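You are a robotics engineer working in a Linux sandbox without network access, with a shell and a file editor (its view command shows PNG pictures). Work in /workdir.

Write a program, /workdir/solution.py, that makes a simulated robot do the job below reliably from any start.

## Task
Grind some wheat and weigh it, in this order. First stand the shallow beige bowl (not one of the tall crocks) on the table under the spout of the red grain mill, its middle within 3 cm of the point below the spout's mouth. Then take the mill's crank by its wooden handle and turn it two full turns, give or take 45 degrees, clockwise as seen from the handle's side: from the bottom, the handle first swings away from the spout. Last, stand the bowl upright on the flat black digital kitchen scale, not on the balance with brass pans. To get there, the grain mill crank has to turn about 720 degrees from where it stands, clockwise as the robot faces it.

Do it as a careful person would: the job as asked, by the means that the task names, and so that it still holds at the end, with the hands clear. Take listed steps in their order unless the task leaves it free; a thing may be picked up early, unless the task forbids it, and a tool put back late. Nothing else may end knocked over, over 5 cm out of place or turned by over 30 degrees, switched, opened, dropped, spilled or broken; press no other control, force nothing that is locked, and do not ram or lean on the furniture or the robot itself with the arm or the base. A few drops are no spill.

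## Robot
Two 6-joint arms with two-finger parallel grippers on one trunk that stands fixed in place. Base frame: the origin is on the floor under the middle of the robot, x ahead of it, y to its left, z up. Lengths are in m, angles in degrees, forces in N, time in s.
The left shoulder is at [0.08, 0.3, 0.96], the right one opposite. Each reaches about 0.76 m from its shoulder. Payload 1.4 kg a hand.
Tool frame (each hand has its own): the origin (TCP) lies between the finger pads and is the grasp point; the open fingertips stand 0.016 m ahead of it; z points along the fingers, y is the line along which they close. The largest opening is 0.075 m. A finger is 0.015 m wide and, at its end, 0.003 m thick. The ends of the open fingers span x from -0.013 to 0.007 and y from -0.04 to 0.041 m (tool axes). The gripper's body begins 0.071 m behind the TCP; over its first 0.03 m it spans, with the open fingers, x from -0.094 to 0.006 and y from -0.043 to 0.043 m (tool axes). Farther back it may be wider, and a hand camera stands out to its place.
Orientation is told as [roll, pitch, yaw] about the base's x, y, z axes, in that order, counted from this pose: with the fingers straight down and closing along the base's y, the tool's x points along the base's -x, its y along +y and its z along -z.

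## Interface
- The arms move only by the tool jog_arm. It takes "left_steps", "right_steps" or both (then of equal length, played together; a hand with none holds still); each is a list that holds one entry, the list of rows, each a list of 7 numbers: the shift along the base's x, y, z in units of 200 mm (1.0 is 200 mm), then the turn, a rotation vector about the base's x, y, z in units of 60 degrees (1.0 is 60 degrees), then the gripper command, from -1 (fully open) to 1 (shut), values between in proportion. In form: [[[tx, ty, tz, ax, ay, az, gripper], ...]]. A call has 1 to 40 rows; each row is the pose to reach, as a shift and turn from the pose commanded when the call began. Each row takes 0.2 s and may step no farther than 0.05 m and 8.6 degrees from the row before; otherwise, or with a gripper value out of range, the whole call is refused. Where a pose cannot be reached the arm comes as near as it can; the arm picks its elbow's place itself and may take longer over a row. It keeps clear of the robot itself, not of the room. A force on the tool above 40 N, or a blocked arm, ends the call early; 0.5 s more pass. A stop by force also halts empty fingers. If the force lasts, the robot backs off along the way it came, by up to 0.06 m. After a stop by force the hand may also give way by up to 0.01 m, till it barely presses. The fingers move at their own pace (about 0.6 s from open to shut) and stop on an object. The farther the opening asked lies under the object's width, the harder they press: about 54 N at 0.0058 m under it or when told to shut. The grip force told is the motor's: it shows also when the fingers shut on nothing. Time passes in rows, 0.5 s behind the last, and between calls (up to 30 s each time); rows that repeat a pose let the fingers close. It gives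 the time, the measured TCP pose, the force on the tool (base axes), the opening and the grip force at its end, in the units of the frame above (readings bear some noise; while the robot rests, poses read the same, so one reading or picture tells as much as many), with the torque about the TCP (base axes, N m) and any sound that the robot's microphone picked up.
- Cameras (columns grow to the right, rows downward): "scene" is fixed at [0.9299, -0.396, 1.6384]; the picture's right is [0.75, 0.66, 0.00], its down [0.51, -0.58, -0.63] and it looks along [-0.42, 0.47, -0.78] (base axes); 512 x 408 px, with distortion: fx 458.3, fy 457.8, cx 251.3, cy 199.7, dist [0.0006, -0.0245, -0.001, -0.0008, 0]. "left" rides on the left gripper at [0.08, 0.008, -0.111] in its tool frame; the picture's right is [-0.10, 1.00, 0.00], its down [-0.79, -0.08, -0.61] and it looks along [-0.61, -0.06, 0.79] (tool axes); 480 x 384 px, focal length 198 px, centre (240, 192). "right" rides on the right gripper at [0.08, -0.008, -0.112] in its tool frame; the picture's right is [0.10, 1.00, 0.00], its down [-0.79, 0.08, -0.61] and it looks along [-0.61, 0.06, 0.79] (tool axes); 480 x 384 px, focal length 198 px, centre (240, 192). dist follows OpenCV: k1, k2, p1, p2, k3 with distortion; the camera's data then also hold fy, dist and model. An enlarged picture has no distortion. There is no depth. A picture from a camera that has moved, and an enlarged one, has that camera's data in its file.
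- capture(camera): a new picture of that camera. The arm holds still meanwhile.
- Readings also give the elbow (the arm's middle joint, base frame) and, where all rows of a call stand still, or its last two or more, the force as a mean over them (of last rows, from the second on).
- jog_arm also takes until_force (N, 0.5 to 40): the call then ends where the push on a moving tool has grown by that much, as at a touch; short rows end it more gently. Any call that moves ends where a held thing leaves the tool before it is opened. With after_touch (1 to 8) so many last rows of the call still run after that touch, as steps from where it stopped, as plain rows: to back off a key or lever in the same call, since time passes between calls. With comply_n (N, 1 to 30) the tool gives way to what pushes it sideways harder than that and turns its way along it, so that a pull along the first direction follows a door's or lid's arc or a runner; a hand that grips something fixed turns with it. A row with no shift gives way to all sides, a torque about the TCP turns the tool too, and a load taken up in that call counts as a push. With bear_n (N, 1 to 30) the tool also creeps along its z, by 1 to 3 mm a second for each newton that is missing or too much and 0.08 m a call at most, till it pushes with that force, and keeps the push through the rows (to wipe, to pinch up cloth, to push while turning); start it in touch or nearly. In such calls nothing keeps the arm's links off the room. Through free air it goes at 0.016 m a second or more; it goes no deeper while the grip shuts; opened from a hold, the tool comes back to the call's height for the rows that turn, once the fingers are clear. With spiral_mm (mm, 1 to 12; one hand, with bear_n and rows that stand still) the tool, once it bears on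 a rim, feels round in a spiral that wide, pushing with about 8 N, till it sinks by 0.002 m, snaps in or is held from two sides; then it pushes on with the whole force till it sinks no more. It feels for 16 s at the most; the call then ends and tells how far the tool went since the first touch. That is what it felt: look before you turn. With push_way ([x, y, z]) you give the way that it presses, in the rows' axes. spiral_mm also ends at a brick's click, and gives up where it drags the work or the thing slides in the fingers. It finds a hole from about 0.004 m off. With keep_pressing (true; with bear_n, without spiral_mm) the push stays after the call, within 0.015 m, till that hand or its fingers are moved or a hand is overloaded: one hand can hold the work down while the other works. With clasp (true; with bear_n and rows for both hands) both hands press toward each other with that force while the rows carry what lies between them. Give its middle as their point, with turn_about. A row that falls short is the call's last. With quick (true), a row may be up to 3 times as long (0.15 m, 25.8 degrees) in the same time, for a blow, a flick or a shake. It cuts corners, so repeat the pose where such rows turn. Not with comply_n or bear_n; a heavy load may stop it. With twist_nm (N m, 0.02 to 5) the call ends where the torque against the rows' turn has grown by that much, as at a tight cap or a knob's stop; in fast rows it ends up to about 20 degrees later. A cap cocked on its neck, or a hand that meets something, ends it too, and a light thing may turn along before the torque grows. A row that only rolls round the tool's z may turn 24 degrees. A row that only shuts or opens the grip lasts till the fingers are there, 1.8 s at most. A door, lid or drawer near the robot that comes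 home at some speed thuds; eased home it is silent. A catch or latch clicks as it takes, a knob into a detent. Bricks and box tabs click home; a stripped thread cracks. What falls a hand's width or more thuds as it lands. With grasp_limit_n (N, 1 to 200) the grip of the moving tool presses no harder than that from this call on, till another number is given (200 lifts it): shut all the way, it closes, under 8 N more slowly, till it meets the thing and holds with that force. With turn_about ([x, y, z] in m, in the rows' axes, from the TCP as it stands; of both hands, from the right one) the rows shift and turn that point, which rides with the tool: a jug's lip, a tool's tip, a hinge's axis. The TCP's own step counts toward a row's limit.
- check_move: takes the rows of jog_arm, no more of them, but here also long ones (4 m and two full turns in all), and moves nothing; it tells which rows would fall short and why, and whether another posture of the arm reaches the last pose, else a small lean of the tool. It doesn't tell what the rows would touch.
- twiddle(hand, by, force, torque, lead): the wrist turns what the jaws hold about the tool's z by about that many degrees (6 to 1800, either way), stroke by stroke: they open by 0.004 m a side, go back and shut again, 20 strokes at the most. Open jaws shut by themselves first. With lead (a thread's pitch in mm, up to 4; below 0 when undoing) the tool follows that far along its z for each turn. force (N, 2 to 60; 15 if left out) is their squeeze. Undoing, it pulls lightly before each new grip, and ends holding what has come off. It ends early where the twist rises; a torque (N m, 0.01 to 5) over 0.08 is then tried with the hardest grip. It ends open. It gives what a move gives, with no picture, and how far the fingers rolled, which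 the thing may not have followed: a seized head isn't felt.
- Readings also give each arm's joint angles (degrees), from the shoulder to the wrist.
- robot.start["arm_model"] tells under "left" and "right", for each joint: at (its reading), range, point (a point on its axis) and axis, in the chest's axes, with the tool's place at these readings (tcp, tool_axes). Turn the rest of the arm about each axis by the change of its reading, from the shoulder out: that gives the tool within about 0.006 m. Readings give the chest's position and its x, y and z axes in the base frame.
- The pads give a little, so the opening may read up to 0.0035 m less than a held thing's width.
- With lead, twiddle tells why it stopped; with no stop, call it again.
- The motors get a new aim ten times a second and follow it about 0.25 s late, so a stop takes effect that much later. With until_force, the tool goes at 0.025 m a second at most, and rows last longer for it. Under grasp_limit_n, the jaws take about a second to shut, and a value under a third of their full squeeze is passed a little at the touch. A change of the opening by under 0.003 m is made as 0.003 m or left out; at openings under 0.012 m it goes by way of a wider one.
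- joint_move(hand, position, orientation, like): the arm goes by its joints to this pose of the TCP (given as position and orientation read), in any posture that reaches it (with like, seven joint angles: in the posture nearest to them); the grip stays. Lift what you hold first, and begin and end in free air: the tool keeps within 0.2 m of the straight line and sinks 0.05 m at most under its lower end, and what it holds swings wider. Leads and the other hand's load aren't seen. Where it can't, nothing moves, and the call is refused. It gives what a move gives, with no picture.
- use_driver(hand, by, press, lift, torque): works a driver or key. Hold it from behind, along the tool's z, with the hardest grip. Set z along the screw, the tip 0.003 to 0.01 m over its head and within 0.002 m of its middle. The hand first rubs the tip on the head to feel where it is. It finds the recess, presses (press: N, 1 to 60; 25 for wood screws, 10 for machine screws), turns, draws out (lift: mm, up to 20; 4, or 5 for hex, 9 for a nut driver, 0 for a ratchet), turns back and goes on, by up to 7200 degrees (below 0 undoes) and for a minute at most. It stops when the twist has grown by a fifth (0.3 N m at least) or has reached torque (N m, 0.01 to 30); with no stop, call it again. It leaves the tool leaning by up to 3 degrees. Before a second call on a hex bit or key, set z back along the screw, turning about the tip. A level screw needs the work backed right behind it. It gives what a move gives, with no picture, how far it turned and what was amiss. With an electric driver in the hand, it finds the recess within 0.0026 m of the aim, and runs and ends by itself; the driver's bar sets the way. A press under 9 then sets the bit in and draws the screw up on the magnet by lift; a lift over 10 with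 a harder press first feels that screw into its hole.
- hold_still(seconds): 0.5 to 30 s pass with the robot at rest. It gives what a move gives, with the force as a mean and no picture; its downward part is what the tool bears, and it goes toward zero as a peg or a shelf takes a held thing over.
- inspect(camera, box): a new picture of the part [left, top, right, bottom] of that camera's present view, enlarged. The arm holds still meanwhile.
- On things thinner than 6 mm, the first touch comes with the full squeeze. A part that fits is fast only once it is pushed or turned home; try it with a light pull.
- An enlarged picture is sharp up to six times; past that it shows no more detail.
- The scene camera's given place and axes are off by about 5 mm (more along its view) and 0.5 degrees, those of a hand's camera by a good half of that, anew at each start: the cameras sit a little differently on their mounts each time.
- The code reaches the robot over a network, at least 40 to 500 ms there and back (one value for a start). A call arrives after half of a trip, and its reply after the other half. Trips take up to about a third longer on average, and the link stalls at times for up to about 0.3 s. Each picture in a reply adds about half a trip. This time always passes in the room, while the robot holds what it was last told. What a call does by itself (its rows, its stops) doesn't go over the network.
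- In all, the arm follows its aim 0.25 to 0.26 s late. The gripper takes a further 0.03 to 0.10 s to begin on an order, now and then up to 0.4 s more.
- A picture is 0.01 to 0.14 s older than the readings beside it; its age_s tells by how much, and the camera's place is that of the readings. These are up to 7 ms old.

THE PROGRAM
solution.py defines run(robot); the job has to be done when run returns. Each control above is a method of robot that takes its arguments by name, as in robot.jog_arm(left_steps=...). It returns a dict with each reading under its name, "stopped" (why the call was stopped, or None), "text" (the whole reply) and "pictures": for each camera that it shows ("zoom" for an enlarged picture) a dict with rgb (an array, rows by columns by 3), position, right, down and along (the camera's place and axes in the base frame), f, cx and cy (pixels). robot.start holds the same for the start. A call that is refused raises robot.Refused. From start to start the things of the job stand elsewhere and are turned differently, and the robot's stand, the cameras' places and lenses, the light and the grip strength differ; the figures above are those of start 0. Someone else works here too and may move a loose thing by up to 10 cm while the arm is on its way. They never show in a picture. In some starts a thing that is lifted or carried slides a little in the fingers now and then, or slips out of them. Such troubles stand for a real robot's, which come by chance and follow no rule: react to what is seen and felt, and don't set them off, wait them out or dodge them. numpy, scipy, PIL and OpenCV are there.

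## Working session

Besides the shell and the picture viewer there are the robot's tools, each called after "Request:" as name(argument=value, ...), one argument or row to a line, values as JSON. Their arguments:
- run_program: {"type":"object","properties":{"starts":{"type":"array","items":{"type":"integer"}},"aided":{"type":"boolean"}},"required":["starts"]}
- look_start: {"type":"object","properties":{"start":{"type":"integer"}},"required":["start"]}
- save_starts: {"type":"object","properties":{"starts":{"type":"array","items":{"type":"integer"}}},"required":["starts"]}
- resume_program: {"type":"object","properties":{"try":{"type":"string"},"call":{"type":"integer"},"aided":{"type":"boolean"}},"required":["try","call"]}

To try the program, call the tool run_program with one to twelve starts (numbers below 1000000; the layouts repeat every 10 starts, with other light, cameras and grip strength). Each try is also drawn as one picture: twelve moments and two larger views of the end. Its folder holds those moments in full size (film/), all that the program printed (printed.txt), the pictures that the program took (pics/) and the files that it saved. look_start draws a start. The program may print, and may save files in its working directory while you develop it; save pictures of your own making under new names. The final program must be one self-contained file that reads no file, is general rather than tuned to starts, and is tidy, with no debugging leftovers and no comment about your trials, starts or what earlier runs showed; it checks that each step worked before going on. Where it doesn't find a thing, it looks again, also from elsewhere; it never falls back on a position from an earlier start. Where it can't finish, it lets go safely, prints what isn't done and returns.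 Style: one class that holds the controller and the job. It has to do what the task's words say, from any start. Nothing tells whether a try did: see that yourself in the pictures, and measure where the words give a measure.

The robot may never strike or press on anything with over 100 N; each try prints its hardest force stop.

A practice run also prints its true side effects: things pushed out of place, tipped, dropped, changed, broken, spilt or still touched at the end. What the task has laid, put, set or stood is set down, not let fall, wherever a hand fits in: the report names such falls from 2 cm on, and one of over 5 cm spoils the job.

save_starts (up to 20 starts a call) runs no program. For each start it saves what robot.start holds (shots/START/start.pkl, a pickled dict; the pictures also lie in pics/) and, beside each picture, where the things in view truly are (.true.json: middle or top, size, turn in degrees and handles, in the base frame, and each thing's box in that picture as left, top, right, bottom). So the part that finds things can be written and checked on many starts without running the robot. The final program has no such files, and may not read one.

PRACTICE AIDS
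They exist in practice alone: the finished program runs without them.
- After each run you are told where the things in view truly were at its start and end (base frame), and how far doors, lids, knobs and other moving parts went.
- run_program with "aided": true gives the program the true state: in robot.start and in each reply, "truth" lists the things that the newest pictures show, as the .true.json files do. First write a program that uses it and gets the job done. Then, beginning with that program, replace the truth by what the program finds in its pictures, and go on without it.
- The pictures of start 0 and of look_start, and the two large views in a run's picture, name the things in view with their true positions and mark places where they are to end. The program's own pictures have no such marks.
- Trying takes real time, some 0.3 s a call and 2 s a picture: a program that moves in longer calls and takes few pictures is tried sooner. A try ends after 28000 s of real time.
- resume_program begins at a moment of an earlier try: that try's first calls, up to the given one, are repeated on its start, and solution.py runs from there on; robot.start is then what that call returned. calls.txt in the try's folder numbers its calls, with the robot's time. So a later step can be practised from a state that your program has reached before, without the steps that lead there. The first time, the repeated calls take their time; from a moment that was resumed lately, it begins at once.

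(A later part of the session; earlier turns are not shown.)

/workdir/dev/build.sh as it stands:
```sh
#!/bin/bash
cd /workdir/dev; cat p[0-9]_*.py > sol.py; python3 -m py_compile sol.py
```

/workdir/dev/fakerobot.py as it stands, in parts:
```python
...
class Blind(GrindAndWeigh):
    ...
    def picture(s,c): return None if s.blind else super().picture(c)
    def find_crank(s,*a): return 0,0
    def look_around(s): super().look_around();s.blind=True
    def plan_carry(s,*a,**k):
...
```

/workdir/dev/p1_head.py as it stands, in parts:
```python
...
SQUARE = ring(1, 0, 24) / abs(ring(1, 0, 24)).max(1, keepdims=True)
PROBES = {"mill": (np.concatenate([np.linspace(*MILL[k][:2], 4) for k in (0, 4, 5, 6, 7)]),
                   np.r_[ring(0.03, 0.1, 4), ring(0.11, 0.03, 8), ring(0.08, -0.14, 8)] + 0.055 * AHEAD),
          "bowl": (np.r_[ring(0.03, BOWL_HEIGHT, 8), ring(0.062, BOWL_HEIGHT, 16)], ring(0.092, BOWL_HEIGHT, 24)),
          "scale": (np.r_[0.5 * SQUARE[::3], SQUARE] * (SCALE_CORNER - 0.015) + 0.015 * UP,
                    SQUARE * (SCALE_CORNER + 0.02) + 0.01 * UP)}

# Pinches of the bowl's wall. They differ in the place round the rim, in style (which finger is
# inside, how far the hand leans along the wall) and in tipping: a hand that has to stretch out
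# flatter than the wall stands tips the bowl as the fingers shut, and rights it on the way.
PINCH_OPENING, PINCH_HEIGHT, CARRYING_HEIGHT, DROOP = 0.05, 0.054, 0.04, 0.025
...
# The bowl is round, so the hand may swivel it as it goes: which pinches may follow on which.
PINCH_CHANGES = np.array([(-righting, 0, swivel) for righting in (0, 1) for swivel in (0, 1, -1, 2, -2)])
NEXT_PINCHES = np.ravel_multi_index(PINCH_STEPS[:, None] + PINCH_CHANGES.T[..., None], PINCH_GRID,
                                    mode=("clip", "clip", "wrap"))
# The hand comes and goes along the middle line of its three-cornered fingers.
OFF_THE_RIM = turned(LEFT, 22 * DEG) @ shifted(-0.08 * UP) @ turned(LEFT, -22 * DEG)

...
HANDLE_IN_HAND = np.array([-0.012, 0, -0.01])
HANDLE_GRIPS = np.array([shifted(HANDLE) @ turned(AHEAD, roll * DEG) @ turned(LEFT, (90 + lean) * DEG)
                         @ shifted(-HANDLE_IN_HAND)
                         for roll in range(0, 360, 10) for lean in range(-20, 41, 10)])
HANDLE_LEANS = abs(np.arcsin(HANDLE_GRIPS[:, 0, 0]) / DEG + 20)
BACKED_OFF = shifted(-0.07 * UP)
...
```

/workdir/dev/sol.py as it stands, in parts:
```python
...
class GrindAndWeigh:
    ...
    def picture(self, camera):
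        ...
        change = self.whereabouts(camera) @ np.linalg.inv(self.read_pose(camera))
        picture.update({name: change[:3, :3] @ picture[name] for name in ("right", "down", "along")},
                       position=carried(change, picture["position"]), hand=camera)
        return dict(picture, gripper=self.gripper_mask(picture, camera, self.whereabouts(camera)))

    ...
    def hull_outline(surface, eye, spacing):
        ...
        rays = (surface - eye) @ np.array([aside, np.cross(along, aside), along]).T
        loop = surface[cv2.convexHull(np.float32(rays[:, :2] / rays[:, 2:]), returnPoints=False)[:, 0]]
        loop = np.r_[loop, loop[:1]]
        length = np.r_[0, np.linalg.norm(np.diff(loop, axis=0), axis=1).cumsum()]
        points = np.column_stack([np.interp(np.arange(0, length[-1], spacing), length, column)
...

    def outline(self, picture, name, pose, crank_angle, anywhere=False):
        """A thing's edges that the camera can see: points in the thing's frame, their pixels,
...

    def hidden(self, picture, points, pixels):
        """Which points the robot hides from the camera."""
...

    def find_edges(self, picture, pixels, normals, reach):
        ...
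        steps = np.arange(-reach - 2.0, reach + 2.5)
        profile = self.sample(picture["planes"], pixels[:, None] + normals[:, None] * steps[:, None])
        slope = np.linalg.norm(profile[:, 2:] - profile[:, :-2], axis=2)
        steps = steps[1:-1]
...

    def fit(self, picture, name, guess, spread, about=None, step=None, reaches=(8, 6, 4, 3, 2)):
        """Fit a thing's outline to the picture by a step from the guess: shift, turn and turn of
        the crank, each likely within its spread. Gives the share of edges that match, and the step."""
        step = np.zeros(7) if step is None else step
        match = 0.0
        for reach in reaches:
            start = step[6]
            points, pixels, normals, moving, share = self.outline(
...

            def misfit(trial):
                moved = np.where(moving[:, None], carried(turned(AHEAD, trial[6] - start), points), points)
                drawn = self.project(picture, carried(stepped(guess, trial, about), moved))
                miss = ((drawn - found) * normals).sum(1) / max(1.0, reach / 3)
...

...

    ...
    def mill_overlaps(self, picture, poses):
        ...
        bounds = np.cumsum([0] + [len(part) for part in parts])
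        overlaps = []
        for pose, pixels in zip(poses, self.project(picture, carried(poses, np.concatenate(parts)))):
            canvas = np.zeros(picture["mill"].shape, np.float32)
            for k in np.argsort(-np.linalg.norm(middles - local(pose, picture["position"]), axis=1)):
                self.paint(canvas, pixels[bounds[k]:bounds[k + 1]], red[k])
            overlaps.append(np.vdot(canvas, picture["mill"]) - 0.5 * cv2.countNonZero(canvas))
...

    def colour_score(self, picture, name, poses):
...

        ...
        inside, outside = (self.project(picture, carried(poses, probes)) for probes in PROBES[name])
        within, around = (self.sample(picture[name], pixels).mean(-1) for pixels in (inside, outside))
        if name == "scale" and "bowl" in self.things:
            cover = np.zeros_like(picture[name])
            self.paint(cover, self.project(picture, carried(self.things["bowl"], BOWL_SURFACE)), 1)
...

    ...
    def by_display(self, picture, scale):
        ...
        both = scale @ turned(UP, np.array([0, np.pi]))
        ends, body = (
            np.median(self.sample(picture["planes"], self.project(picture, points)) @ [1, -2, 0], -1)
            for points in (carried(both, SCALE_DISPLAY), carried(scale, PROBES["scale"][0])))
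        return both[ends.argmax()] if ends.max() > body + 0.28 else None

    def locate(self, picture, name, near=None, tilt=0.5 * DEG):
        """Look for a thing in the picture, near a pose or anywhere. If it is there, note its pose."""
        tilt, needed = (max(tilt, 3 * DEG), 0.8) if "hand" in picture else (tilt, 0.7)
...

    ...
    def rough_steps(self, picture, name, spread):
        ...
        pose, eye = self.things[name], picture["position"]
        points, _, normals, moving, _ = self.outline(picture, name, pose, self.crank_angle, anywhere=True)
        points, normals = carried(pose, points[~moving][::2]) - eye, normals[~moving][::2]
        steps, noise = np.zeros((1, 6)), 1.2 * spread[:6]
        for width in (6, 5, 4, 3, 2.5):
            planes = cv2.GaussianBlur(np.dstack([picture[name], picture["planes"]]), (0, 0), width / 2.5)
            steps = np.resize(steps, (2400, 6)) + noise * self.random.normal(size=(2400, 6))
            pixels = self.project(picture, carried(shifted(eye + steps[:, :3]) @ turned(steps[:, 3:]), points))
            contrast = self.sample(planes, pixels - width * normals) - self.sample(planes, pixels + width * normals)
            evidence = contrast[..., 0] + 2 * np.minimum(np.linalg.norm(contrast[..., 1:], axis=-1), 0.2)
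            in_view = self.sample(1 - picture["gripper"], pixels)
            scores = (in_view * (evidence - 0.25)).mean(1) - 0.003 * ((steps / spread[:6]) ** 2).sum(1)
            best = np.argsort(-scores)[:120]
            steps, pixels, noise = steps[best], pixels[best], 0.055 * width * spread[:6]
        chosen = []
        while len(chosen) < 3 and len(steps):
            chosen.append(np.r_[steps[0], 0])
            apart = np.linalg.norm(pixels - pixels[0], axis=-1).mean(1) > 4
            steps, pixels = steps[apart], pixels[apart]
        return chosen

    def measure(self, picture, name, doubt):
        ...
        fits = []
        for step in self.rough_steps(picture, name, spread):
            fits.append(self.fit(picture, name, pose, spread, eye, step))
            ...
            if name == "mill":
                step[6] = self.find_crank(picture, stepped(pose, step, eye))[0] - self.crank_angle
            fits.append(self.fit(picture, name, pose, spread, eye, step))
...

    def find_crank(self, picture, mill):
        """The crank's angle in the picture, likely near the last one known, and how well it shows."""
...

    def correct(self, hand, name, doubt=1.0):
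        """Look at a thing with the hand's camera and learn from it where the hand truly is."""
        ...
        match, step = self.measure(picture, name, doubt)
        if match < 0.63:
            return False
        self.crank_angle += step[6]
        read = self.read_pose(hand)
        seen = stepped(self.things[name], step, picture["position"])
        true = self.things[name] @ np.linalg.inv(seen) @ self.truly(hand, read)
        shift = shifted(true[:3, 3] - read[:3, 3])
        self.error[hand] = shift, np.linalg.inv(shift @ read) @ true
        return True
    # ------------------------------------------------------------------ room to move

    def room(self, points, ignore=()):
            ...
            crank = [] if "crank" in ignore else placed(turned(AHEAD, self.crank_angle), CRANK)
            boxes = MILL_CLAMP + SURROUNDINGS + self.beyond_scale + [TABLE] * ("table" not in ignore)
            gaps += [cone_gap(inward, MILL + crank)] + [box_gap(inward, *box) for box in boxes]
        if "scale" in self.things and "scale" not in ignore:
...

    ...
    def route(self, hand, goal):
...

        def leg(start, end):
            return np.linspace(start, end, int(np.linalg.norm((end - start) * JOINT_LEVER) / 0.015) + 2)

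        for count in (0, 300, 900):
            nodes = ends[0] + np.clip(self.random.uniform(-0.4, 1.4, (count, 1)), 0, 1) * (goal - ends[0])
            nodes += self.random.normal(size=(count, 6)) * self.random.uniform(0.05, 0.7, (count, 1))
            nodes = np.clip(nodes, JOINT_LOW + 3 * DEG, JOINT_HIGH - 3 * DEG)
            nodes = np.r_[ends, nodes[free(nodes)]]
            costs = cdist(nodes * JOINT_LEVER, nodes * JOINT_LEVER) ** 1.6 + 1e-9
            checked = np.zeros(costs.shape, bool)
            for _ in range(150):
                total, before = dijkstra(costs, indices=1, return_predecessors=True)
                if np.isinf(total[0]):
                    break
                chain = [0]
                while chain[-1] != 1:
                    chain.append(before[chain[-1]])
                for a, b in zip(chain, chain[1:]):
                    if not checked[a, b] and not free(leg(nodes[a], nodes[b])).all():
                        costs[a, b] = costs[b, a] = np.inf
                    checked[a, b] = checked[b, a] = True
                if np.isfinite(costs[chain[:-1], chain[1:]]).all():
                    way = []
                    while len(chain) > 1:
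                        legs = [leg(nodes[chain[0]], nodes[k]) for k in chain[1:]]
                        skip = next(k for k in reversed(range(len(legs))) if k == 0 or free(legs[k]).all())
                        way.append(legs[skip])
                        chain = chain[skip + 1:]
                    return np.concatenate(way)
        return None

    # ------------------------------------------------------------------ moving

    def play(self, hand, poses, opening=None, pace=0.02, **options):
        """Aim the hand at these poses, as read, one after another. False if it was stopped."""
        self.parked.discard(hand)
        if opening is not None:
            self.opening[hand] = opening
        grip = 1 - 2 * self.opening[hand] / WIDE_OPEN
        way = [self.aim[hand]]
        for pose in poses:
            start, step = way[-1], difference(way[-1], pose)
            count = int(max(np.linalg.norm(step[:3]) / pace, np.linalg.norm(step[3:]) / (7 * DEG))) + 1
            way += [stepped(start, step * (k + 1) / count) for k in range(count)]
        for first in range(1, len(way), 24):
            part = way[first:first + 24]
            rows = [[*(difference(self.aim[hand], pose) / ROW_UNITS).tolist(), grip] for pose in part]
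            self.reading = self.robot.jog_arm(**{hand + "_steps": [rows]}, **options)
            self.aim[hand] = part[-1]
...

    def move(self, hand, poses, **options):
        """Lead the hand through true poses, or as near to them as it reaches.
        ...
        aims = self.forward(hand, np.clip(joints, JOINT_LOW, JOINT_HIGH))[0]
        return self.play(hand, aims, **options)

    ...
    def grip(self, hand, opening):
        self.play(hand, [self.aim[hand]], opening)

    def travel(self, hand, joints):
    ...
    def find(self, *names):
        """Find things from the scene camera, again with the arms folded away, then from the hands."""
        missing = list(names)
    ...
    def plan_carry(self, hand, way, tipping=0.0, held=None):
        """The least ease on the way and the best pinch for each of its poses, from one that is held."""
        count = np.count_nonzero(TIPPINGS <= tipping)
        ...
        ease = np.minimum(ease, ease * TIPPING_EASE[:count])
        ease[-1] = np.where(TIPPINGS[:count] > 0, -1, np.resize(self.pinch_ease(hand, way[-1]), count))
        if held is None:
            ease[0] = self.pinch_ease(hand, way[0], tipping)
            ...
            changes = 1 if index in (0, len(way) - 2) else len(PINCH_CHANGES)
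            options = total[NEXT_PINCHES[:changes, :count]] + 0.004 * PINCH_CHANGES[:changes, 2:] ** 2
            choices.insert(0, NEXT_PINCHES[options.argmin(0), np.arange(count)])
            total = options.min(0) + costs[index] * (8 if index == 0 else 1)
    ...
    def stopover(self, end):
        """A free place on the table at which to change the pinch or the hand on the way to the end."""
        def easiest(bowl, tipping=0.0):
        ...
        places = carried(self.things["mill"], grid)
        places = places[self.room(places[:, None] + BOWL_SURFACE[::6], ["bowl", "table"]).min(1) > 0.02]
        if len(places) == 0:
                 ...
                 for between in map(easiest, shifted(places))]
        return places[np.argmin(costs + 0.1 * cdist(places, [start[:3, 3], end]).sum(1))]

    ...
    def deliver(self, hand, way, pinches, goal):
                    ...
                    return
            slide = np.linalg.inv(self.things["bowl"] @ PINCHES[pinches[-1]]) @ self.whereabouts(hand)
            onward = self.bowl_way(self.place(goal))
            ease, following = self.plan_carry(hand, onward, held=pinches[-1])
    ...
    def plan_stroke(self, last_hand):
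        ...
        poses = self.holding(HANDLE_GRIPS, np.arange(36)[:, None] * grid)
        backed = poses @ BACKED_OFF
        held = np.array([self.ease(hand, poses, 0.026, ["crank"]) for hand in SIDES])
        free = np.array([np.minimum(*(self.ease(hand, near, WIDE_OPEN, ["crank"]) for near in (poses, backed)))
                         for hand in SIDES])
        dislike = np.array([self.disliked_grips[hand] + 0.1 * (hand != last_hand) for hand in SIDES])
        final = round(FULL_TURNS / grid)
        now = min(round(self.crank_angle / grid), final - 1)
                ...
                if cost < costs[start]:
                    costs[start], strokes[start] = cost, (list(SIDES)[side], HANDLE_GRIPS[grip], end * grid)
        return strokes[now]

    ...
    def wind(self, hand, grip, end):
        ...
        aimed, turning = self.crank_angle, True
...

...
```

```bash
cd /workdir/dev; export OMP_NUM_THREADS=1; mkdir -p bak3; cp p?_*.py sol.py bak3/; cat > /tmp/e.py <<'EOF'
import sys; sys.path.insert(0,'/workdir/dev')
from ed import sub, between
H,S,M,J='p1_head.py','p3_see.py','p4_move.py','p5_job.py'
between(H,'PROBES = {','# Pinches of','''PROBES = {
    "mill": (np.concatenate([np.linspace(*MILL[k][:2], 4) for k in (0, 4, 5, 6, 7)]),
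             np.r_[ring(0.03, 0.1, 4), ring(0.11, 0.03, 8), ring(0.08, -0.14, 8)] + 0.055 * AHEAD),
    "bowl": (np.r_[ring(0.03, BOWL_HEIGHT, 8), ring(0.062, BOWL_HEIGHT, 16)],
             ring(0.092, BOWL_HEIGHT, 24)),
    "scale": (np.r_[0.5 * SQUARE[::3], SQUARE] * (SCALE_CORNER - 0.015) + 0.015 * UP,
              SQUARE * (SCALE_CORNER + 0.02) + 0.01 * UP)}

''')
between(H,'PINCH_CHANGES =','# The hand comes','''PINCH_CHANGES = np.array([(-righting, 0, swivel)
                          for righting in (0, 1) for swivel in (0, 1, -1, 2, -2)])
NEXT_PINCHES = np.ravel_multi_index(PINCH_STEPS[:, None] + PINCH_CHANGES.T[..., None], PINCH_GRID,
                                    mode=("clip", "clip", "wrap"))
''')
between(H,'HANDLE_GRIPS =','HANDLE_LEANS','''HANDLE_GRIPS = np.array([shifted(HANDLE) @ turned(AHEAD, roll * DEG)
                         @ turned(LEFT, (90 + lean) * DEG) @ shifted(-HANDLE_IN_HAND)
                         for roll in range(0, 360, 10) for lean in range(-20, 41, 10)])
''')
sub(S,'''        picture.update({name: change[:3, :3] @ picture[name] for name in ("right", "down", "along")},
                       position=carried(change, picture["position"]), hand=camera)
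''','''        axes = {name: change[:3, :3] @ picture[name] for name in ("right", "down", "along")}
        picture.update(axes, position=carried(change, picture["position"]), hand=camera)
''')
sub(S,'''        loop = surface[cv2.convexHull(np.float32(rays[:, :2] / rays[:, 2:]), returnPoints=False)[:, 0]]
        loop = np.r_[loop, loop[:1]]
''','''        hull = cv2.convexHull(np.float32(rays[:, :2] / rays[:, 2:]), returnPoints=False)[:, 0]
        loop = surface[np.r_[hull, hull[0]]]
''')
between(S,'    def outline(','    def hidden(','''    def edges(self, name, eye, crank):
        """A thing's edges as in cone_outline, in its own frame, and which are the crank's."""
        if name == "mill":
            parts = [self.hull_outline(corners(*box), eye, 0.004) for box in MILL_CLAMP]
            parts += [self.cone_outline(cones, eye, 0.004) for cones in (MILL, crank)]
        elif name == "bowl":
            rim = ring(BOWL_RADIUS, BOWL_HEIGHT - 0.001, 90)
            out = unit(rim * [1, 1, 0])
            near = ((eye - rim) * (out - WALL_LEAN * UP)).sum(1) > 0.03
            parts = [self.hull_outline(BOWL_SURFACE, eye, 0.005),
                     np.array([rim, np.cross(UP, out), out])[:, near]]
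        else:
            parts = [self.hull_outline(SCALE_SURFACE, eye, 0.005)]
        points, ways, outward = np.concatenate(parts, 1)
        moving = np.arange(len(points)) >= len(points) - parts[-1].shape[1] * (name == "mill")
        return points, ways, outward, moving

    def outline(self, picture, name, pose, crank_angle, anywhere=False):
        """A thing's edges that the camera can see: points in the thing's frame, their pixels,
        the outward normals there, which points are the crank's, and the share that is in view."""
        eye = local(pose, picture["position"])
        crank = placed(turned(AHEAD, crank_angle), CRANK)
        points, ways, outward, moving = self.edges(name, eye, crank)
        steps = np.r_[0:0.02:0.004, 0.02:0.26:0.012] / 0.26
        sight = (eye - points) * np.minimum(1, 0.26 / np.linalg.norm(eye - points, axis=1))[:, None]
        rays = points[:, None] + sight[:, None] * steps[:, None]
        facing = np.ones(len(points), bool)
        if name == "mill":
            gaps = [box_gap(rays, *box) for box in MILL_CLAMP + [TABLE]]
            facing = np.min(gaps + [cone_gap(rays, MILL + crank)], (0, 2)) > -0.0007
        world, rays = carried(pose, points), carried(pose, rays)
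        pixels = self.project(picture, world)
        seen = facing & ((pixels > 4) & (pixels < np.array(picture["rgb"].shape[1::-1]) - 5)).all(1)
        if name != "mill":
            seen &= cone_gap(local(self.things["mill"], rays), MILL).min(1) > 0.002
        if name == "scale":
            seen &= self.sample(picture["brass"], pixels) < 0.5
            if "bowl" in self.things:
                seen &= cone_gap(local(self.things["bowl"], rays), BOWL_BULK).min(1) > 0.004
        seen = facing if anywhere else seen & ~self.hidden(picture, world, pixels)
        tangent = unit(self.project(picture, carried(pose, points + 1e-4 * ways)) - pixels)
        normal = tangent[:, ::-1] * [1, -1]
        away = self.project(picture, carried(pose, points + 1e-4 * outward)) - pixels
        normal *= np.where((normal * away).sum(1) < 0, -1, 1)[:, None]
        share = seen.sum() / max(facing.sum(), 1)
        return points[seen], pixels[seen], normal[seen], moving[seen], share

''')
sub(S,'''        profile = self.sample(picture["planes"], pixels[:, None] + normals[:, None] * steps[:, None])
''','''        lines = pixels[:, None] + normals[:, None] * steps[:, None]
        profile = self.sample(picture["planes"], lines)
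''')
sub(S,'''    def fit(self, picture, name, guess, spread, about=None, step=None, reaches=(8, 6, 4, 3, 2)):
        """Fit a thing's outline to the picture by a step from the guess: shift, turn and turn of
        the crank, each likely within its spread. Gives the share of edges that match, and the step."""
        step = np.zeros(7) if step is None else step
        match = 0.0
        for reach in reaches:
''','''    def fit(self, picture, name, guess, spread, about=None, step=None):
        """Fit a thing's outline to the picture by a step from the guess: a shift, a turn and a
        turn of the crank, each likely within its spread. Gives the share that matches, and it."""
        step = np.zeros(7) if step is None else step
        match = 0.0
        for reach in (8, 6, 4, 3, 2):
'''.replace('''a shift, a turn and a
        turn of the crank, each likely within its spread. Gives the share that matches, and it."""''','''a shift, a turn and a
        turn of the crank, each likely within its spread. Gives the share of edges that match,
        and the step."""'''))
sub(S,'''                moved = np.where(moving[:, None], carried(turned(AHEAD, trial[6] - start), points), points)
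''','''                cranked = carried(turned(AHEAD, trial[6] - start), points)
                moved = np.where(moving[:, None], cranked, points)
''')
sub(S,'''        overlaps = []
        for pose, pixels in zip(poses, self.project(picture, carried(poses, np.concatenate(parts)))):
            canvas = np.zeros(picture["mill"].shape, np.float32)
            for k in np.argsort(-np.linalg.norm(middles - local(pose, picture["position"]), axis=1)):
''','''        drawings = self.project(picture, carried(poses, np.concatenate(parts)))
        overlaps = []
        for pose, pixels in zip(poses, drawings):
            canvas = np.zeros_like(picture["mill"])
            distances = np.linalg.norm(middles - local(pose, picture["position"]), axis=1)
            for k in np.argsort(-distances):
''')
sub(S,'''        within, around = (self.sample(picture[name], pixels).mean(-1) for pixels in (inside, outside))
''','''        within, around = (self.sample(picture[name], pixels).mean(-1)
                          for pixels in (inside, outside))
''')
sub(S,'''        ends, body = (
            np.median(self.sample(picture["planes"], self.project(picture, points)) @ [1, -2, 0], -1)
            for points in (carried(both, SCALE_DISPLAY), carried(scale, PROBES["scale"][0])))
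''','''        paleness = picture["planes"] @ np.float32([1, -2, 0])
        probes = carried(both, SCALE_DISPLAY), carried(scale, PROBES["scale"][0])
        ends, body = (np.median(self.sample(paleness, self.project(picture, points)), -1)
                      for points in probes)
''')
sub(S,'''"""Look for a thing in the picture, near a pose or anywhere. If it is there, note its pose."""''','''"""Look for a thing in the picture, near a pose or anywhere, and note where it is."""''')
between(S,'        points, _, normals, moving, _ = self.outline(picture, name, pose, self.crank_angle, anywhere','        chosen = []','''        points, _, normals, moving, _ = self.outline(
            picture, name, pose, self.crank_angle, anywhere=True)
        points, normals = carried(pose, points[~moving][::2]) - eye, normals[~moving][::2]
        layers = np.dstack([picture[name], picture["planes"]])
        steps, noise = np.zeros((1, 6)), 1.2 * spread
        for width in (6, 5, 4, 3, 2.5):
            planes = cv2.GaussianBlur(layers, (0, 0), width / 2.5)
            steps = np.resize(steps, (2400, 6)) + noise * self.random.normal(size=(2400, 6))
            moves = shifted(eye + steps[:, :3]) @ turned(steps[:, 3:])
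            pixels = self.project(picture, carried(moves, points))
            contrast = (self.sample(planes, pixels - width * normals)
                        - self.sample(planes, pixels + width * normals))
            sharpness = np.minimum(np.linalg.norm(contrast[..., 1:], axis=-1), 0.2)
            in_view = self.sample(1 - picture["gripper"], pixels)
            evidence = (in_view * (contrast[..., 0] + 2 * sharpness - 0.25)).mean(1)
            best = np.argsort(0.003 * ((steps / spread) ** 2).sum(1) - evidence)[:120]
            steps, pixels, noise = steps[best], pixels[best], 0.055 * width * spread
''')
sub(S,'self.rough_steps(picture, name, spread):','self.rough_steps(picture, name, spread[:6]):')
sub(S,'step[6] = self.find_crank(picture, stepped(pose, step, eye))[0] - self.crank_angle','step[6] = self.crank_turn(picture, stepped(pose, step, eye))')
between(S,'    def find_crank(','    def correct(','''    def crank_turn(self, picture, mill):
        """How far the picture shows the crank turned from its last known angle."""
        return max(np.arange(-60, 61, 3) * DEG, key=lambda turn: (
            self.crank_match(picture, mill, self.crank_angle + turn) - 12 * turn ** 2))

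''')
between(S,'        if match < 0.63:','        self.error[hand] =','''        read = self.read_pose(hand)
        seen = stepped(self.things[name], step, picture["position"])
        true = self.things[name] @ np.linalg.inv(seen) @ self.truly(hand, read)
        shift = shifted(true[:3, 3] - read[:3, 3])
        if match < 0.63 or np.linalg.norm(shift[:3, 3]) > 0.045:
            return False
        self.crank_angle += step[6]
''')
sub(M,'''            boxes = MILL_CLAMP + SURROUNDINGS + self.beyond_scale + [TABLE] * ("table" not in ignore)
''','''            table = [] if "table" in ignore else [TABLE]
            boxes = MILL_CLAMP + SURROUNDINGS + self.beyond_scale + table
''')
between(M,'        def leg(start, end):','    # ------------------------------------------------------------------ moving','''        for count in (0, 300, 900):
            parts = np.clip(self.random.uniform(-0.4, 1.4, (count, 1)), 0, 1)
            noise = self.random.normal(size=(count, 6)) * self.random.uniform(0.05, 0.7, (count, 1))
            nodes = np.clip(ends[0] + parts * (goal - ends[0]) + noise,
                            JOINT_LOW + 3 * DEG, JOINT_HIGH - 3 * DEG)
            way = self.shortest_way(np.r_[ends, nodes[free(nodes)]], free)
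            if way is not None:
                return way
        return None

    @staticmethod
    def shortest_way(nodes, free):
        """A free way from the first posture to the second, by way of the others, or None."""
        def leg(a, b):
            length = np.linalg.norm((nodes[b] - nodes[a]) * JOINT_LEVER)
            return np.linspace(nodes[a], nodes[b], int(length / 0.015) + 2)

        costs = cdist(nodes * JOINT_LEVER, nodes * JOINT_LEVER) ** 1.6 + 1e-9
        checked = np.zeros(costs.shape, bool)
        for _ in range(150):
            total, before = dijkstra(costs, indices=1, return_predecessors=True)
            if np.isinf(total[0]):
                break
            chain = [0]
            while chain[-1] != 1:
                chain.append(before[chain[-1]])
            for a, b in zip(chain, chain[1:]):
                if not checked[a, b] and not free(leg(a, b)).all():
                    costs[a, b] = costs[b, a] = np.inf
                checked[a, b] = checked[b, a] = True
            if np.isfinite(costs[chain[:-1], chain[1:]]).all():
                way = []
                while len(chain) > 1:
                    skip = next(k for k in range(len(chain) - 1, 0, -1)
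                                if k == 1 or free(leg(chain[0], chain[k])).all())
                    way.append(leg(chain[0], chain[skip]))
                    chain = chain[skip:]
                return np.concatenate(way)
        return None

''')
sub(M,'''            count = int(max(np.linalg.norm(step[:3]) / pace, np.linalg.norm(step[3:]) / (7 * DEG))) + 1
''','''            shift, turn = np.linalg.norm(step.reshape(2, 3), axis=1)
            count = int(max(shift / pace, turn / (7 * DEG))) + 1
''')
sub(M,'''            rows = [[*(difference(self.aim[hand], pose) / ROW_UNITS).tolist(), grip] for pose in part]
''','''            rows = [(difference(self.aim[hand], pose) / ROW_UNITS).tolist() + [grip]
                    for pose in part]
''')
sub(M,'''    def play(self, hand, poses, opening=None, pace=0.02, **options):''','''    def play(self, hand, poses, pace=0.02):''')
sub(M,'''        if opening is not None:
            self.opening[hand] = opening
''','')
sub(M,'''[rows]}, **options)''','''[rows]})''')
sub(M,'def move(self, hand, poses, **options):','def move(self, hand, poses, pace=0.02):')
sub(M,'return self.play(hand, aims, **options)','return self.play(hand, aims, pace)')
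sub(M,'''        self.play(hand, [self.aim[hand]], opening)
''','''        self.opening[hand] = opening
        self.play(hand, [self.aim[hand]])
''')
sub(J,'''"""Find things from the scene camera, again with the arms folded away, then from the hands."""''','''"""Find things with the scene camera, again with the arms folded, then with the hands'."""''')
sub(J,'''"""The least ease on the way and the best pinch for each of its poses, from one that is held."""''','''"""The least ease on a way, and the best pinch at each of its poses, after a held one."""''')
sub(J,'''        ease[-1] = np.where(TIPPINGS[:count] > 0, -1, np.resize(self.pinch_ease(hand, way[-1]), count))
''','''        upright = self.pinch_ease(hand, way[-1])
        ease[-1] = np.r_[upright, np.full(count - len(upright), -1)]
''')
sub(J,'''            options = total[NEXT_PINCHES[:changes, :count]] + 0.004 * PINCH_CHANGES[:changes, 2:] ** 2
''','''            swivelling = 0.004 * PINCH_CHANGES[:changes, 2:] ** 2
            options = total[NEXT_PINCHES[:changes, :count]] + swivelling
''')
sub(J,'''"""A free place on the table at which to change the pinch or the hand on the way to the end."""''','''"""A free place on the table for changing the pinch or the hand on the way to the end."""''')
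between(J,'        places = places[self.room(','        return places[np.argmin','''        gaps = self.room(places[:, None] + BOWL_SURFACE[::6], ["bowl", "table"])
        places = places[gaps.min(1) > 0.02]
        if len(places) == 0:
            return end
        costs = [sum(np.exp(-6 * np.minimum(between, ease).max()) for ease in (here, there))
                 for between in map(easiest, shifted(places))]
''')
sub(J,'''            slide = np.linalg.inv(self.things["bowl"] @ PINCHES[pinches[-1]]) @ self.whereabouts(hand)
''','''            pinch = self.things["bowl"] @ PINCHES[pinches[-1]]
            slide = np.linalg.inv(pinch) @ self.whereabouts(hand)
''')
between(J,'        backed = poses @ BACKED_OFF','        final = round','''        held = np.array([self.ease(hand, poses, 0.026, ["crank"]) for hand in SIDES])
        free = np.min([[self.ease(hand, near, WIDE_OPEN, ["crank"]) for hand in SIDES]
                       for near in (poses, poses @ BACKED_OFF)], 0)
        dislike = [self.disliked_grips[hand] + 0.1 * (hand != last_hand) for hand in SIDES]
''')
sub(J,'''                    costs[start], strokes[start] = cost, (list(SIDES)[side], HANDLE_GRIPS[grip], end * grid)
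''','''                    costs[start] = cost
                    strokes[start] = list(SIDES)[side], HANDLE_GRIPS[grip], end * grid
''')
sub(J,'''"""Lead the held handle round till the crank is felt to be at an angle, or doesn't follow."""''','''"""Lead the handle round till the crank is felt to be at an angle, or doesn't follow."""''')
sub(J,'''        far_side = local(self.things["mill"], carried(self.things["scale"], SCALE_SURFACE))[:, 1].min()
        self.beyond_scale = [((0.08, -3, -2), (2, far_side - 0.04, -0.04))]
''','''        scale = local(self.things["mill"], carried(self.things["scale"], SCALE_SURFACE))
        self.beyond_scale = [((0.08, -3, -2), (2, scale[:, 1].min() - 0.04, -0.04))]
''')
sub(J,'''                print(f"Stopped: {trouble}. Not done:", "; ".join(name for name, _ in steps[index:]))
                self.withdraw()
''','''                left_over = "; ".join(name for name, _ in steps[index:])
                print(f"Stopped: {trouble}. Not done: {left_over}.")
                self.withdraw()
''')
sub('fakerobot.py','    def find_crank(s,*a): return 0,0\n','')
EOF
python3 /tmp/e.py && ./build.sh; awk 'length>100{print FILENAME": "FNR": "$0}' p?_*.py; wc -l sol.py; python3 fakerobot.py 'range(10)' | grep -v wheat
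```

```text
1216 sol.py
1 l0.96/t0s12 r-0.55/t0s6 l>140(1.00) l>230(1.00) l>400(0.84) l>580(0.80) l>720(0.73) l0.89/t0s11 r-0.55/t0s6 rows 967 calls 101 8s
0 l0.93/t0s12 r-0.23/t0s6 l>160(1.00) l>320(1.00) l>400(1.00) l>570(1.00) l>720(1.00) l0.34/t0s13 r-0.23/t0s6 rows 1088 calls 107 9s
3 l-0.13/t0s13 r0.93/t0s12 l>190(0.99) l>360(1.00) l>550(0.99) l>720(1.00) l0.31/t0s13 r0.72/t0s4 rows 984 calls 102 7s
2 l-0.24/t7s13 r0.55/t14s12 l>50(0.72) l>130(0.39) l>210(1.00) l>320(1.00) l>410(0.72) l>490(0.35) l>570(1.00) l>720(0.68) l-0.30/t0s13 r0.93/t0s10 rows 1612 calls 152 14s
4 l-0.95/t63s3 r0.05/t63s10 relay l-0.97/t63s4 r0.08/t63s0 l-0.11/t0s13 r0.96/t0s12 l>170(1.00) l>350(0.99) l>540(1.00) l>720(1.00) l-0.15/t0s13 r0.73/t0s4 rows 1314 calls 129 15s
5 l-1.00/t0s13 r0.93/t0s12 l>180(1.00) l>360(1.00) l>540(1.00) l>720(1.00) l-0.91/t0s6 r0.98/t0s0 rows 1081 calls 106 9s
Stopped: the scale is nowhere to be seen. Not done: finding the mill, the bowl and the scale; standing the bowl under the spout; turning the crank twice; standing the bowl on the scale.
7  rows 876 calls 42 3s
8 l0.52/t7s12 r-0.29/t7s6 l>160(1.00) l>320(1.00) l>400(1.00) l>570(1.00) l>720(1.00) l0.34/t0s13 r-0.22/t0s6 rows 1090 calls 106 8s
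Stopped: the bowl could not be stood in its place. Not done: standing the bowl on the scale.
6 l-1.00/t0s13 r0.78/t0s12 l>190(0.99) l>360(1.00) l>550(0.99) l>720(1.00) l-0.40/t0s13 r0.90/t0s5 l-0.40/t0s13 r0.90/t0s5 l-0.40/t0s6 r0.90/t0s5 l-0.40/t0s13 r0.90/t0s5 l-0.40/t0s13 r0.90/t0s5 l-0.40/t0s13 r0.90/t0s5 l-0.40/t0s13 r0.90/t0s5 l-0.40/t0s13 r0.90/t0s5 l-0.40/t0s6 r0.90/t0s5 l-0.40/t0s6 r0.90/t0s5 l-0.40/t0s13 r0.90/t0s5 l-0.40/t0s6 r0.90/t0s5 rows 3104 calls 251 18s
9 l-0.84/t21s13 r0.33/t21s12 l>40(1.00) l>220(0.77) l>400(1.00) l>580(0.77) l>720(1.00) l-0.19/t0s13 r0.81/t0s12 rows 1037 calls 116 7s
```

```bash
cd /workdir/dev; export OMP_NUM_THREADS=1; sed -i 's/^from plan import layout/from plan import layout\nJOINT_FRICTION[:]=0/' fakerobot.py; cat > t31.py <<'EOF'
from t4 import *
np.set_printoptions(suppress=True,linewidth=200,precision=2)
for i in (7,69):
    j=fake(i);p=j.picture('scene');j.locate(p,'mill');p=j.picture('scene');j.locate(p,'bowl')
    piv,M,b,spot,pan=layout(i)
    spread = np.array([0.02, 0.02, 0.015, .5*DEG, .5*DEG, 10 * DEG, 2 * DEG])
    for g in j.guesses(p,'scale'):
        m,st=j.fit(p,'scale',g,spread);T=stepped(g,st)
        print(i,'guess',(g[:3,3]-pan)*1e3,round(np.degrees(np.arctan2(*(M.T@g[:3,0])[1::-1]))),'fit',round(m,2),(T[:3,3]-pan)*1e3,round(np.degrees(np.arctan2(*(M.T@T[:3,0])[1::-1]))),j.by_display(p,T) is not None,round(float(j.colour_score(p,'scale',T)),2))
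EOF
python3 t31.py
```

```text
7 guess [326.  52. -18.] -155 fit 0.12 [319.94  64.31 -38.52] -157 True 0.53
7 guess [326.  44. -18.] 45 fit 0.07 [325.85  55.11 -51.5 ] 44 True 0.49
7 guess [334.  60. -18.] -175 fit 0.17 [328.2   72.39 -43.04] -177 True 0.57
7 guess [350.  12. -18.] 125 fit 0.13 [363.74   0.43 -38.43] 130 True 0.48
7 guess [374.  52. -18.] 75 fit 0.18 [391.24  60.93 -33.58] 75 False 0.77
69 guess [  7.  -3. -18.] -175 fit 0.7 [ -6.8  -29.16 -43.26] -180 True 0.69
69 guess [303.  29. -18.] 175 fit 0.08 [299.6   43.75 -30.34] 172 True 0.37
69 guess [295.  21. -18.] -165 fit 0.15 [278.5   41.61 -25.15] -164 True 0.34
69 guess [327.  37. -18.] 125 fit 0.04 [318.77  35.76 -49.5 ] 124 True 0.4
69 guess [335.  29. -18.] 105 fit 0.08 [345.62  20.43 -61.  ] 97 True 0.41
```

```bash
cd /workdir/dev; ls; wc -l sol.py; cat build.sh dev.sh; cat wrap.py
```

```text
__pycache__
bak1
bak2
bak3
base.py
base2.py
build.sh
cal.pkl
dev.sh
e1.py
e2.py
ed.py
fakerobot.py
kin.py
millfit.py
mk.sh
mont.py
old_p5.txt
p1_head.py
p2_arm.py
p3_see.py
p4_move.py
p5_job.py
plan.py
replay.py
sol.py
t1.py
t10.py
t11.py
t12.py
t13.py
t14.py
t15.py
t16.py
t17.py
t18.py
t19.py
t2.py
t20.py
t21.py
t22.py
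t23.py
t24.py
t25.py
t26.py
t27.py
t28.py
t29.py
t3.py
t30.py
t31.py
t4.py
t5.py
t6.py
t7.py
t8.py
t9.py
tri.py
view.py
vis.py
wrap.py
x1.py
x2.py
x3.py
x4.py
1216 sol.py
#!/bin/bash
cd /workdir/dev; cat p[0-9]_*.py > sol.py; python3 -m py_compile sol.py
#!/bin/bash
cd /workdir/dev; ./build.sh; cat sol.py wrap.py $1 > ../solution.py; python3 -m py_compile ../solution.py


# ---- dev logging only
import pickle, time, traceback
np.set_printoptions(suppress=True, linewidth=200, precision=3)
MM = np.array([1e3] * 3 + [1 / DEG] * 4)
class Spy:
    def __init__(s, robot): s.r = robot; s.start = robot.start; s.Refused = robot.Refused; s.job = None; s.n = 0
    def jog_arm(s, **kw):
        rep = s.r.jog_arm(**kw); s.n += 1; s.last = rep
        extra = [f'{k}={v}' for k, v in rep.items() if 'reach' in k or 'sound' in k or 'heard' in k]
        if rep['stopped'] or extra: print('   !! call', s.n, rep['stopped'], extra)
        return rep
    def capture(s, **kw):
        rep = s.r.capture(**kw); s.n += 1; s.truth = rep.get('truth', []); return rep
class Logged(GrindAndWeigh):
    depth = 0; log = []
    def state(s, h):
        d = difference(s.aim[h], s.read_pose(h)) * MM[:6]
        return f"P{s.read_pose(h)[:3,3]} off{d.round().astype(int)} F{np.round(s.reading[h+'_contact_force']).astype(int)} w{s.reading[h+'_grip_width']} f{s.reading[h+'_finger_force']}"
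    def picture(s, camera):
        p = super().picture(camera)
        s.log.append(dict(camera=camera, n=s.robot.n, pic={k: v for k, v in p.items() if k not in ('planes', 'mill', 'bowl', 'scale', 'brass', 'gripper')}, reading={k: v for k, v in s.reading.items() if k not in ('pictures', 'truth')},
                          things=dict(s.things), error=dict(s.error), opening=dict(s.opening), crank=s.crank_angle, truth=s.robot.truth))
        tr = {t['name']: t for t in s.robot.truth}; txt = ''
        if 'flour bowl' in tr: txt += f" bowl {tr['flour bowl']['centre']} tilt {tr['flour bowl']['tilt']}"
        if 'grain mill crank' in tr: txt += f" crank {tr['grain mill crank']['now']}"
        print('  ' * s.depth + f'[pic {len(s.log)-1} call {s.robot.n} {camera}]{txt}')
        return p
    def peek(s, label, hand, r=0.14):
        p = s.robot.start['pictures']['scene']; c = s.whereabouts(hand)[:3, 3]; u = s.project(p, c); d = r * p['f'] / np.linalg.norm(c - p['position'])
        u = np.clip(u, d, np.array(p['rgb'].shape[1::-1]) - d - 1)
        rep = s.robot.r.inspect(camera='scene', box=[int(u[0] - d), int(u[1] - d * .8), int(u[0] + d), int(u[1] + d * .8)]); s.robot.n += 1
        tr = {t['name']: t for t in rep.get('truth', [])}.get('flour bowl', {})
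        print('PEEK', label, tr.get('centre'), 'tilt', tr.get('tilt'), s.state(hand), 'call', s.robot.n)
    moves = []
    def play(s, hand, poses, *a, **k):
        q0 = s.read_joints(hand); a0 = s.inverse(hand, s.aim[hand])[0]; r = super().play(hand, poses, *a, **k)
        s.moves.append((hand, s.robot.n, a0, s.inverse(hand, np.array(poses))[0], q0, s.read_joints(hand), s.reading[hand + '_grip_width'], r)); return r
    def measure(s, picture, name, doubt):
        m, st = super().measure(picture, name, doubt); print('  ' * s.depth + f'measure {name} {m:.2f} {(st*MM).round(1)}'); s.log[-1]['fit'] = (name, m, st); return m, st
    def fit(s, *a, **k):
        r = super().fit(*a, **k); s.last_match = max(s.last_match, r[0]); return r
    def locate(s, picture, name, *a, **k):
        s.last_match = 0
        ok = super().locate(picture, name, *a, **k)
        print('  ' * s.depth + f'locate {name} {"near" if a else k or "any"} ' + (f'{s.things[name][:3,3]} tilt {np.degrees(np.arccos(min(1,s.things[name][2,2]))):.0f} match {s.last_match:.2f}' if ok else 'NO'))
        if ok: s.log[-1].setdefault('found', {})[name] = s.things[name]
        return ok
def logged(name, show):
    f = getattr(GrindAndWeigh, name)
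    def g(s, *a, **k):
        if name == 'park' and a[0] in s.parked: return
        if show == 'enter': print('  ' * s.depth + f'> {name}', *[x for x in a if isinstance(x, (str, float, np.integer))])
        s.depth += 1
        try: r = f(s, *a, **k)
        finally: s.depth -= 1
        if show != 'enter': print('  ' * s.depth + f"{name} {show(s, a, r)} (call {s.robot.n}, t {s.reading['t']})")
        return r
    setattr(Logged, name, g)
for n in ('carry_bowl', 'stroke', 'bring_bowl', 'grind', 'draw_bowl'):
    if hasattr(GrindAndWeigh, n): logged(n, 'enter')
logged('move', lambda s, a, r: f'{a[0]} {r} ' + s.state(a[0]) + f' M{(difference(s.as_read(a[0], a[1][-1]), s.read_pose(a[0])) * MM[:6]).round().astype(int)}')
for n in ('go', 'park', 'grip', 'relax', 'set_down', 'hover', 'pinch'): logged(n, lambda s, a, r: f'{a[0]} {r} ' + s.state(a[0]))
logged('settle', lambda s, a, r: f'{r} miss {(difference(s.as_read(a[0], a[1]), s.read_pose(a[0])) * MM[:6]).round(1)}')
logged('correct', lambda s, a, r: f'{r} shift {(s.error[a[0]][0][:3,3]*1e3).round(1)} turn {Rotation.from_matrix(s.error[a[0]][1][:3,:3]).as_rotvec(degrees=True).round(1)} crank {s.crank_angle/DEG:.1f}')
logged('plan_carry', lambda s, a, r: f'{a[0]} ease {r[0]:.2f} tip {(TIPPINGS[r[1]][[0,6,12,18]]/DEG).round()} style {STYLES[r[1][0]]} places {RIM_PLACES[r[1][0]]/DEG:.0f}..{RIM_PLACES[r[1][-1]]/DEG:.0f}')
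logged('stopover', lambda s, a, r: f'{r}')
logged('plan_stroke', lambda s, a, r: f'{r[0]} to {r[2]/DEG:.0f}')
def run(robot):
    import io, contextlib
    job = Logged(Spy(robot)); job.log = []; job.moves = []; out = io.StringIO()
    with contextlib.redirect_stdout(out):
        try: MAIN(job)
        except Exception: print(traceback.format_exc())
    text = out.getvalue(); open('log.txt', 'w').write(text); lines = text.splitlines()
    print(' '.join(f'{k}:{text.count(k)}' for k in ('> carry', '> draw', '> stroke', 'correct False', '!!', ' NO', 'go left False', 'go right False', 'hover left False', 'hover right False')  if k in text))
    print(lines[-1][:300])
    pickle.dump(job.log, open('log.pkl', 'wb')); pickle.dump(job.moves, open('moves.pkl', 'wb'))
MAIN = lambda job: job.work()
```

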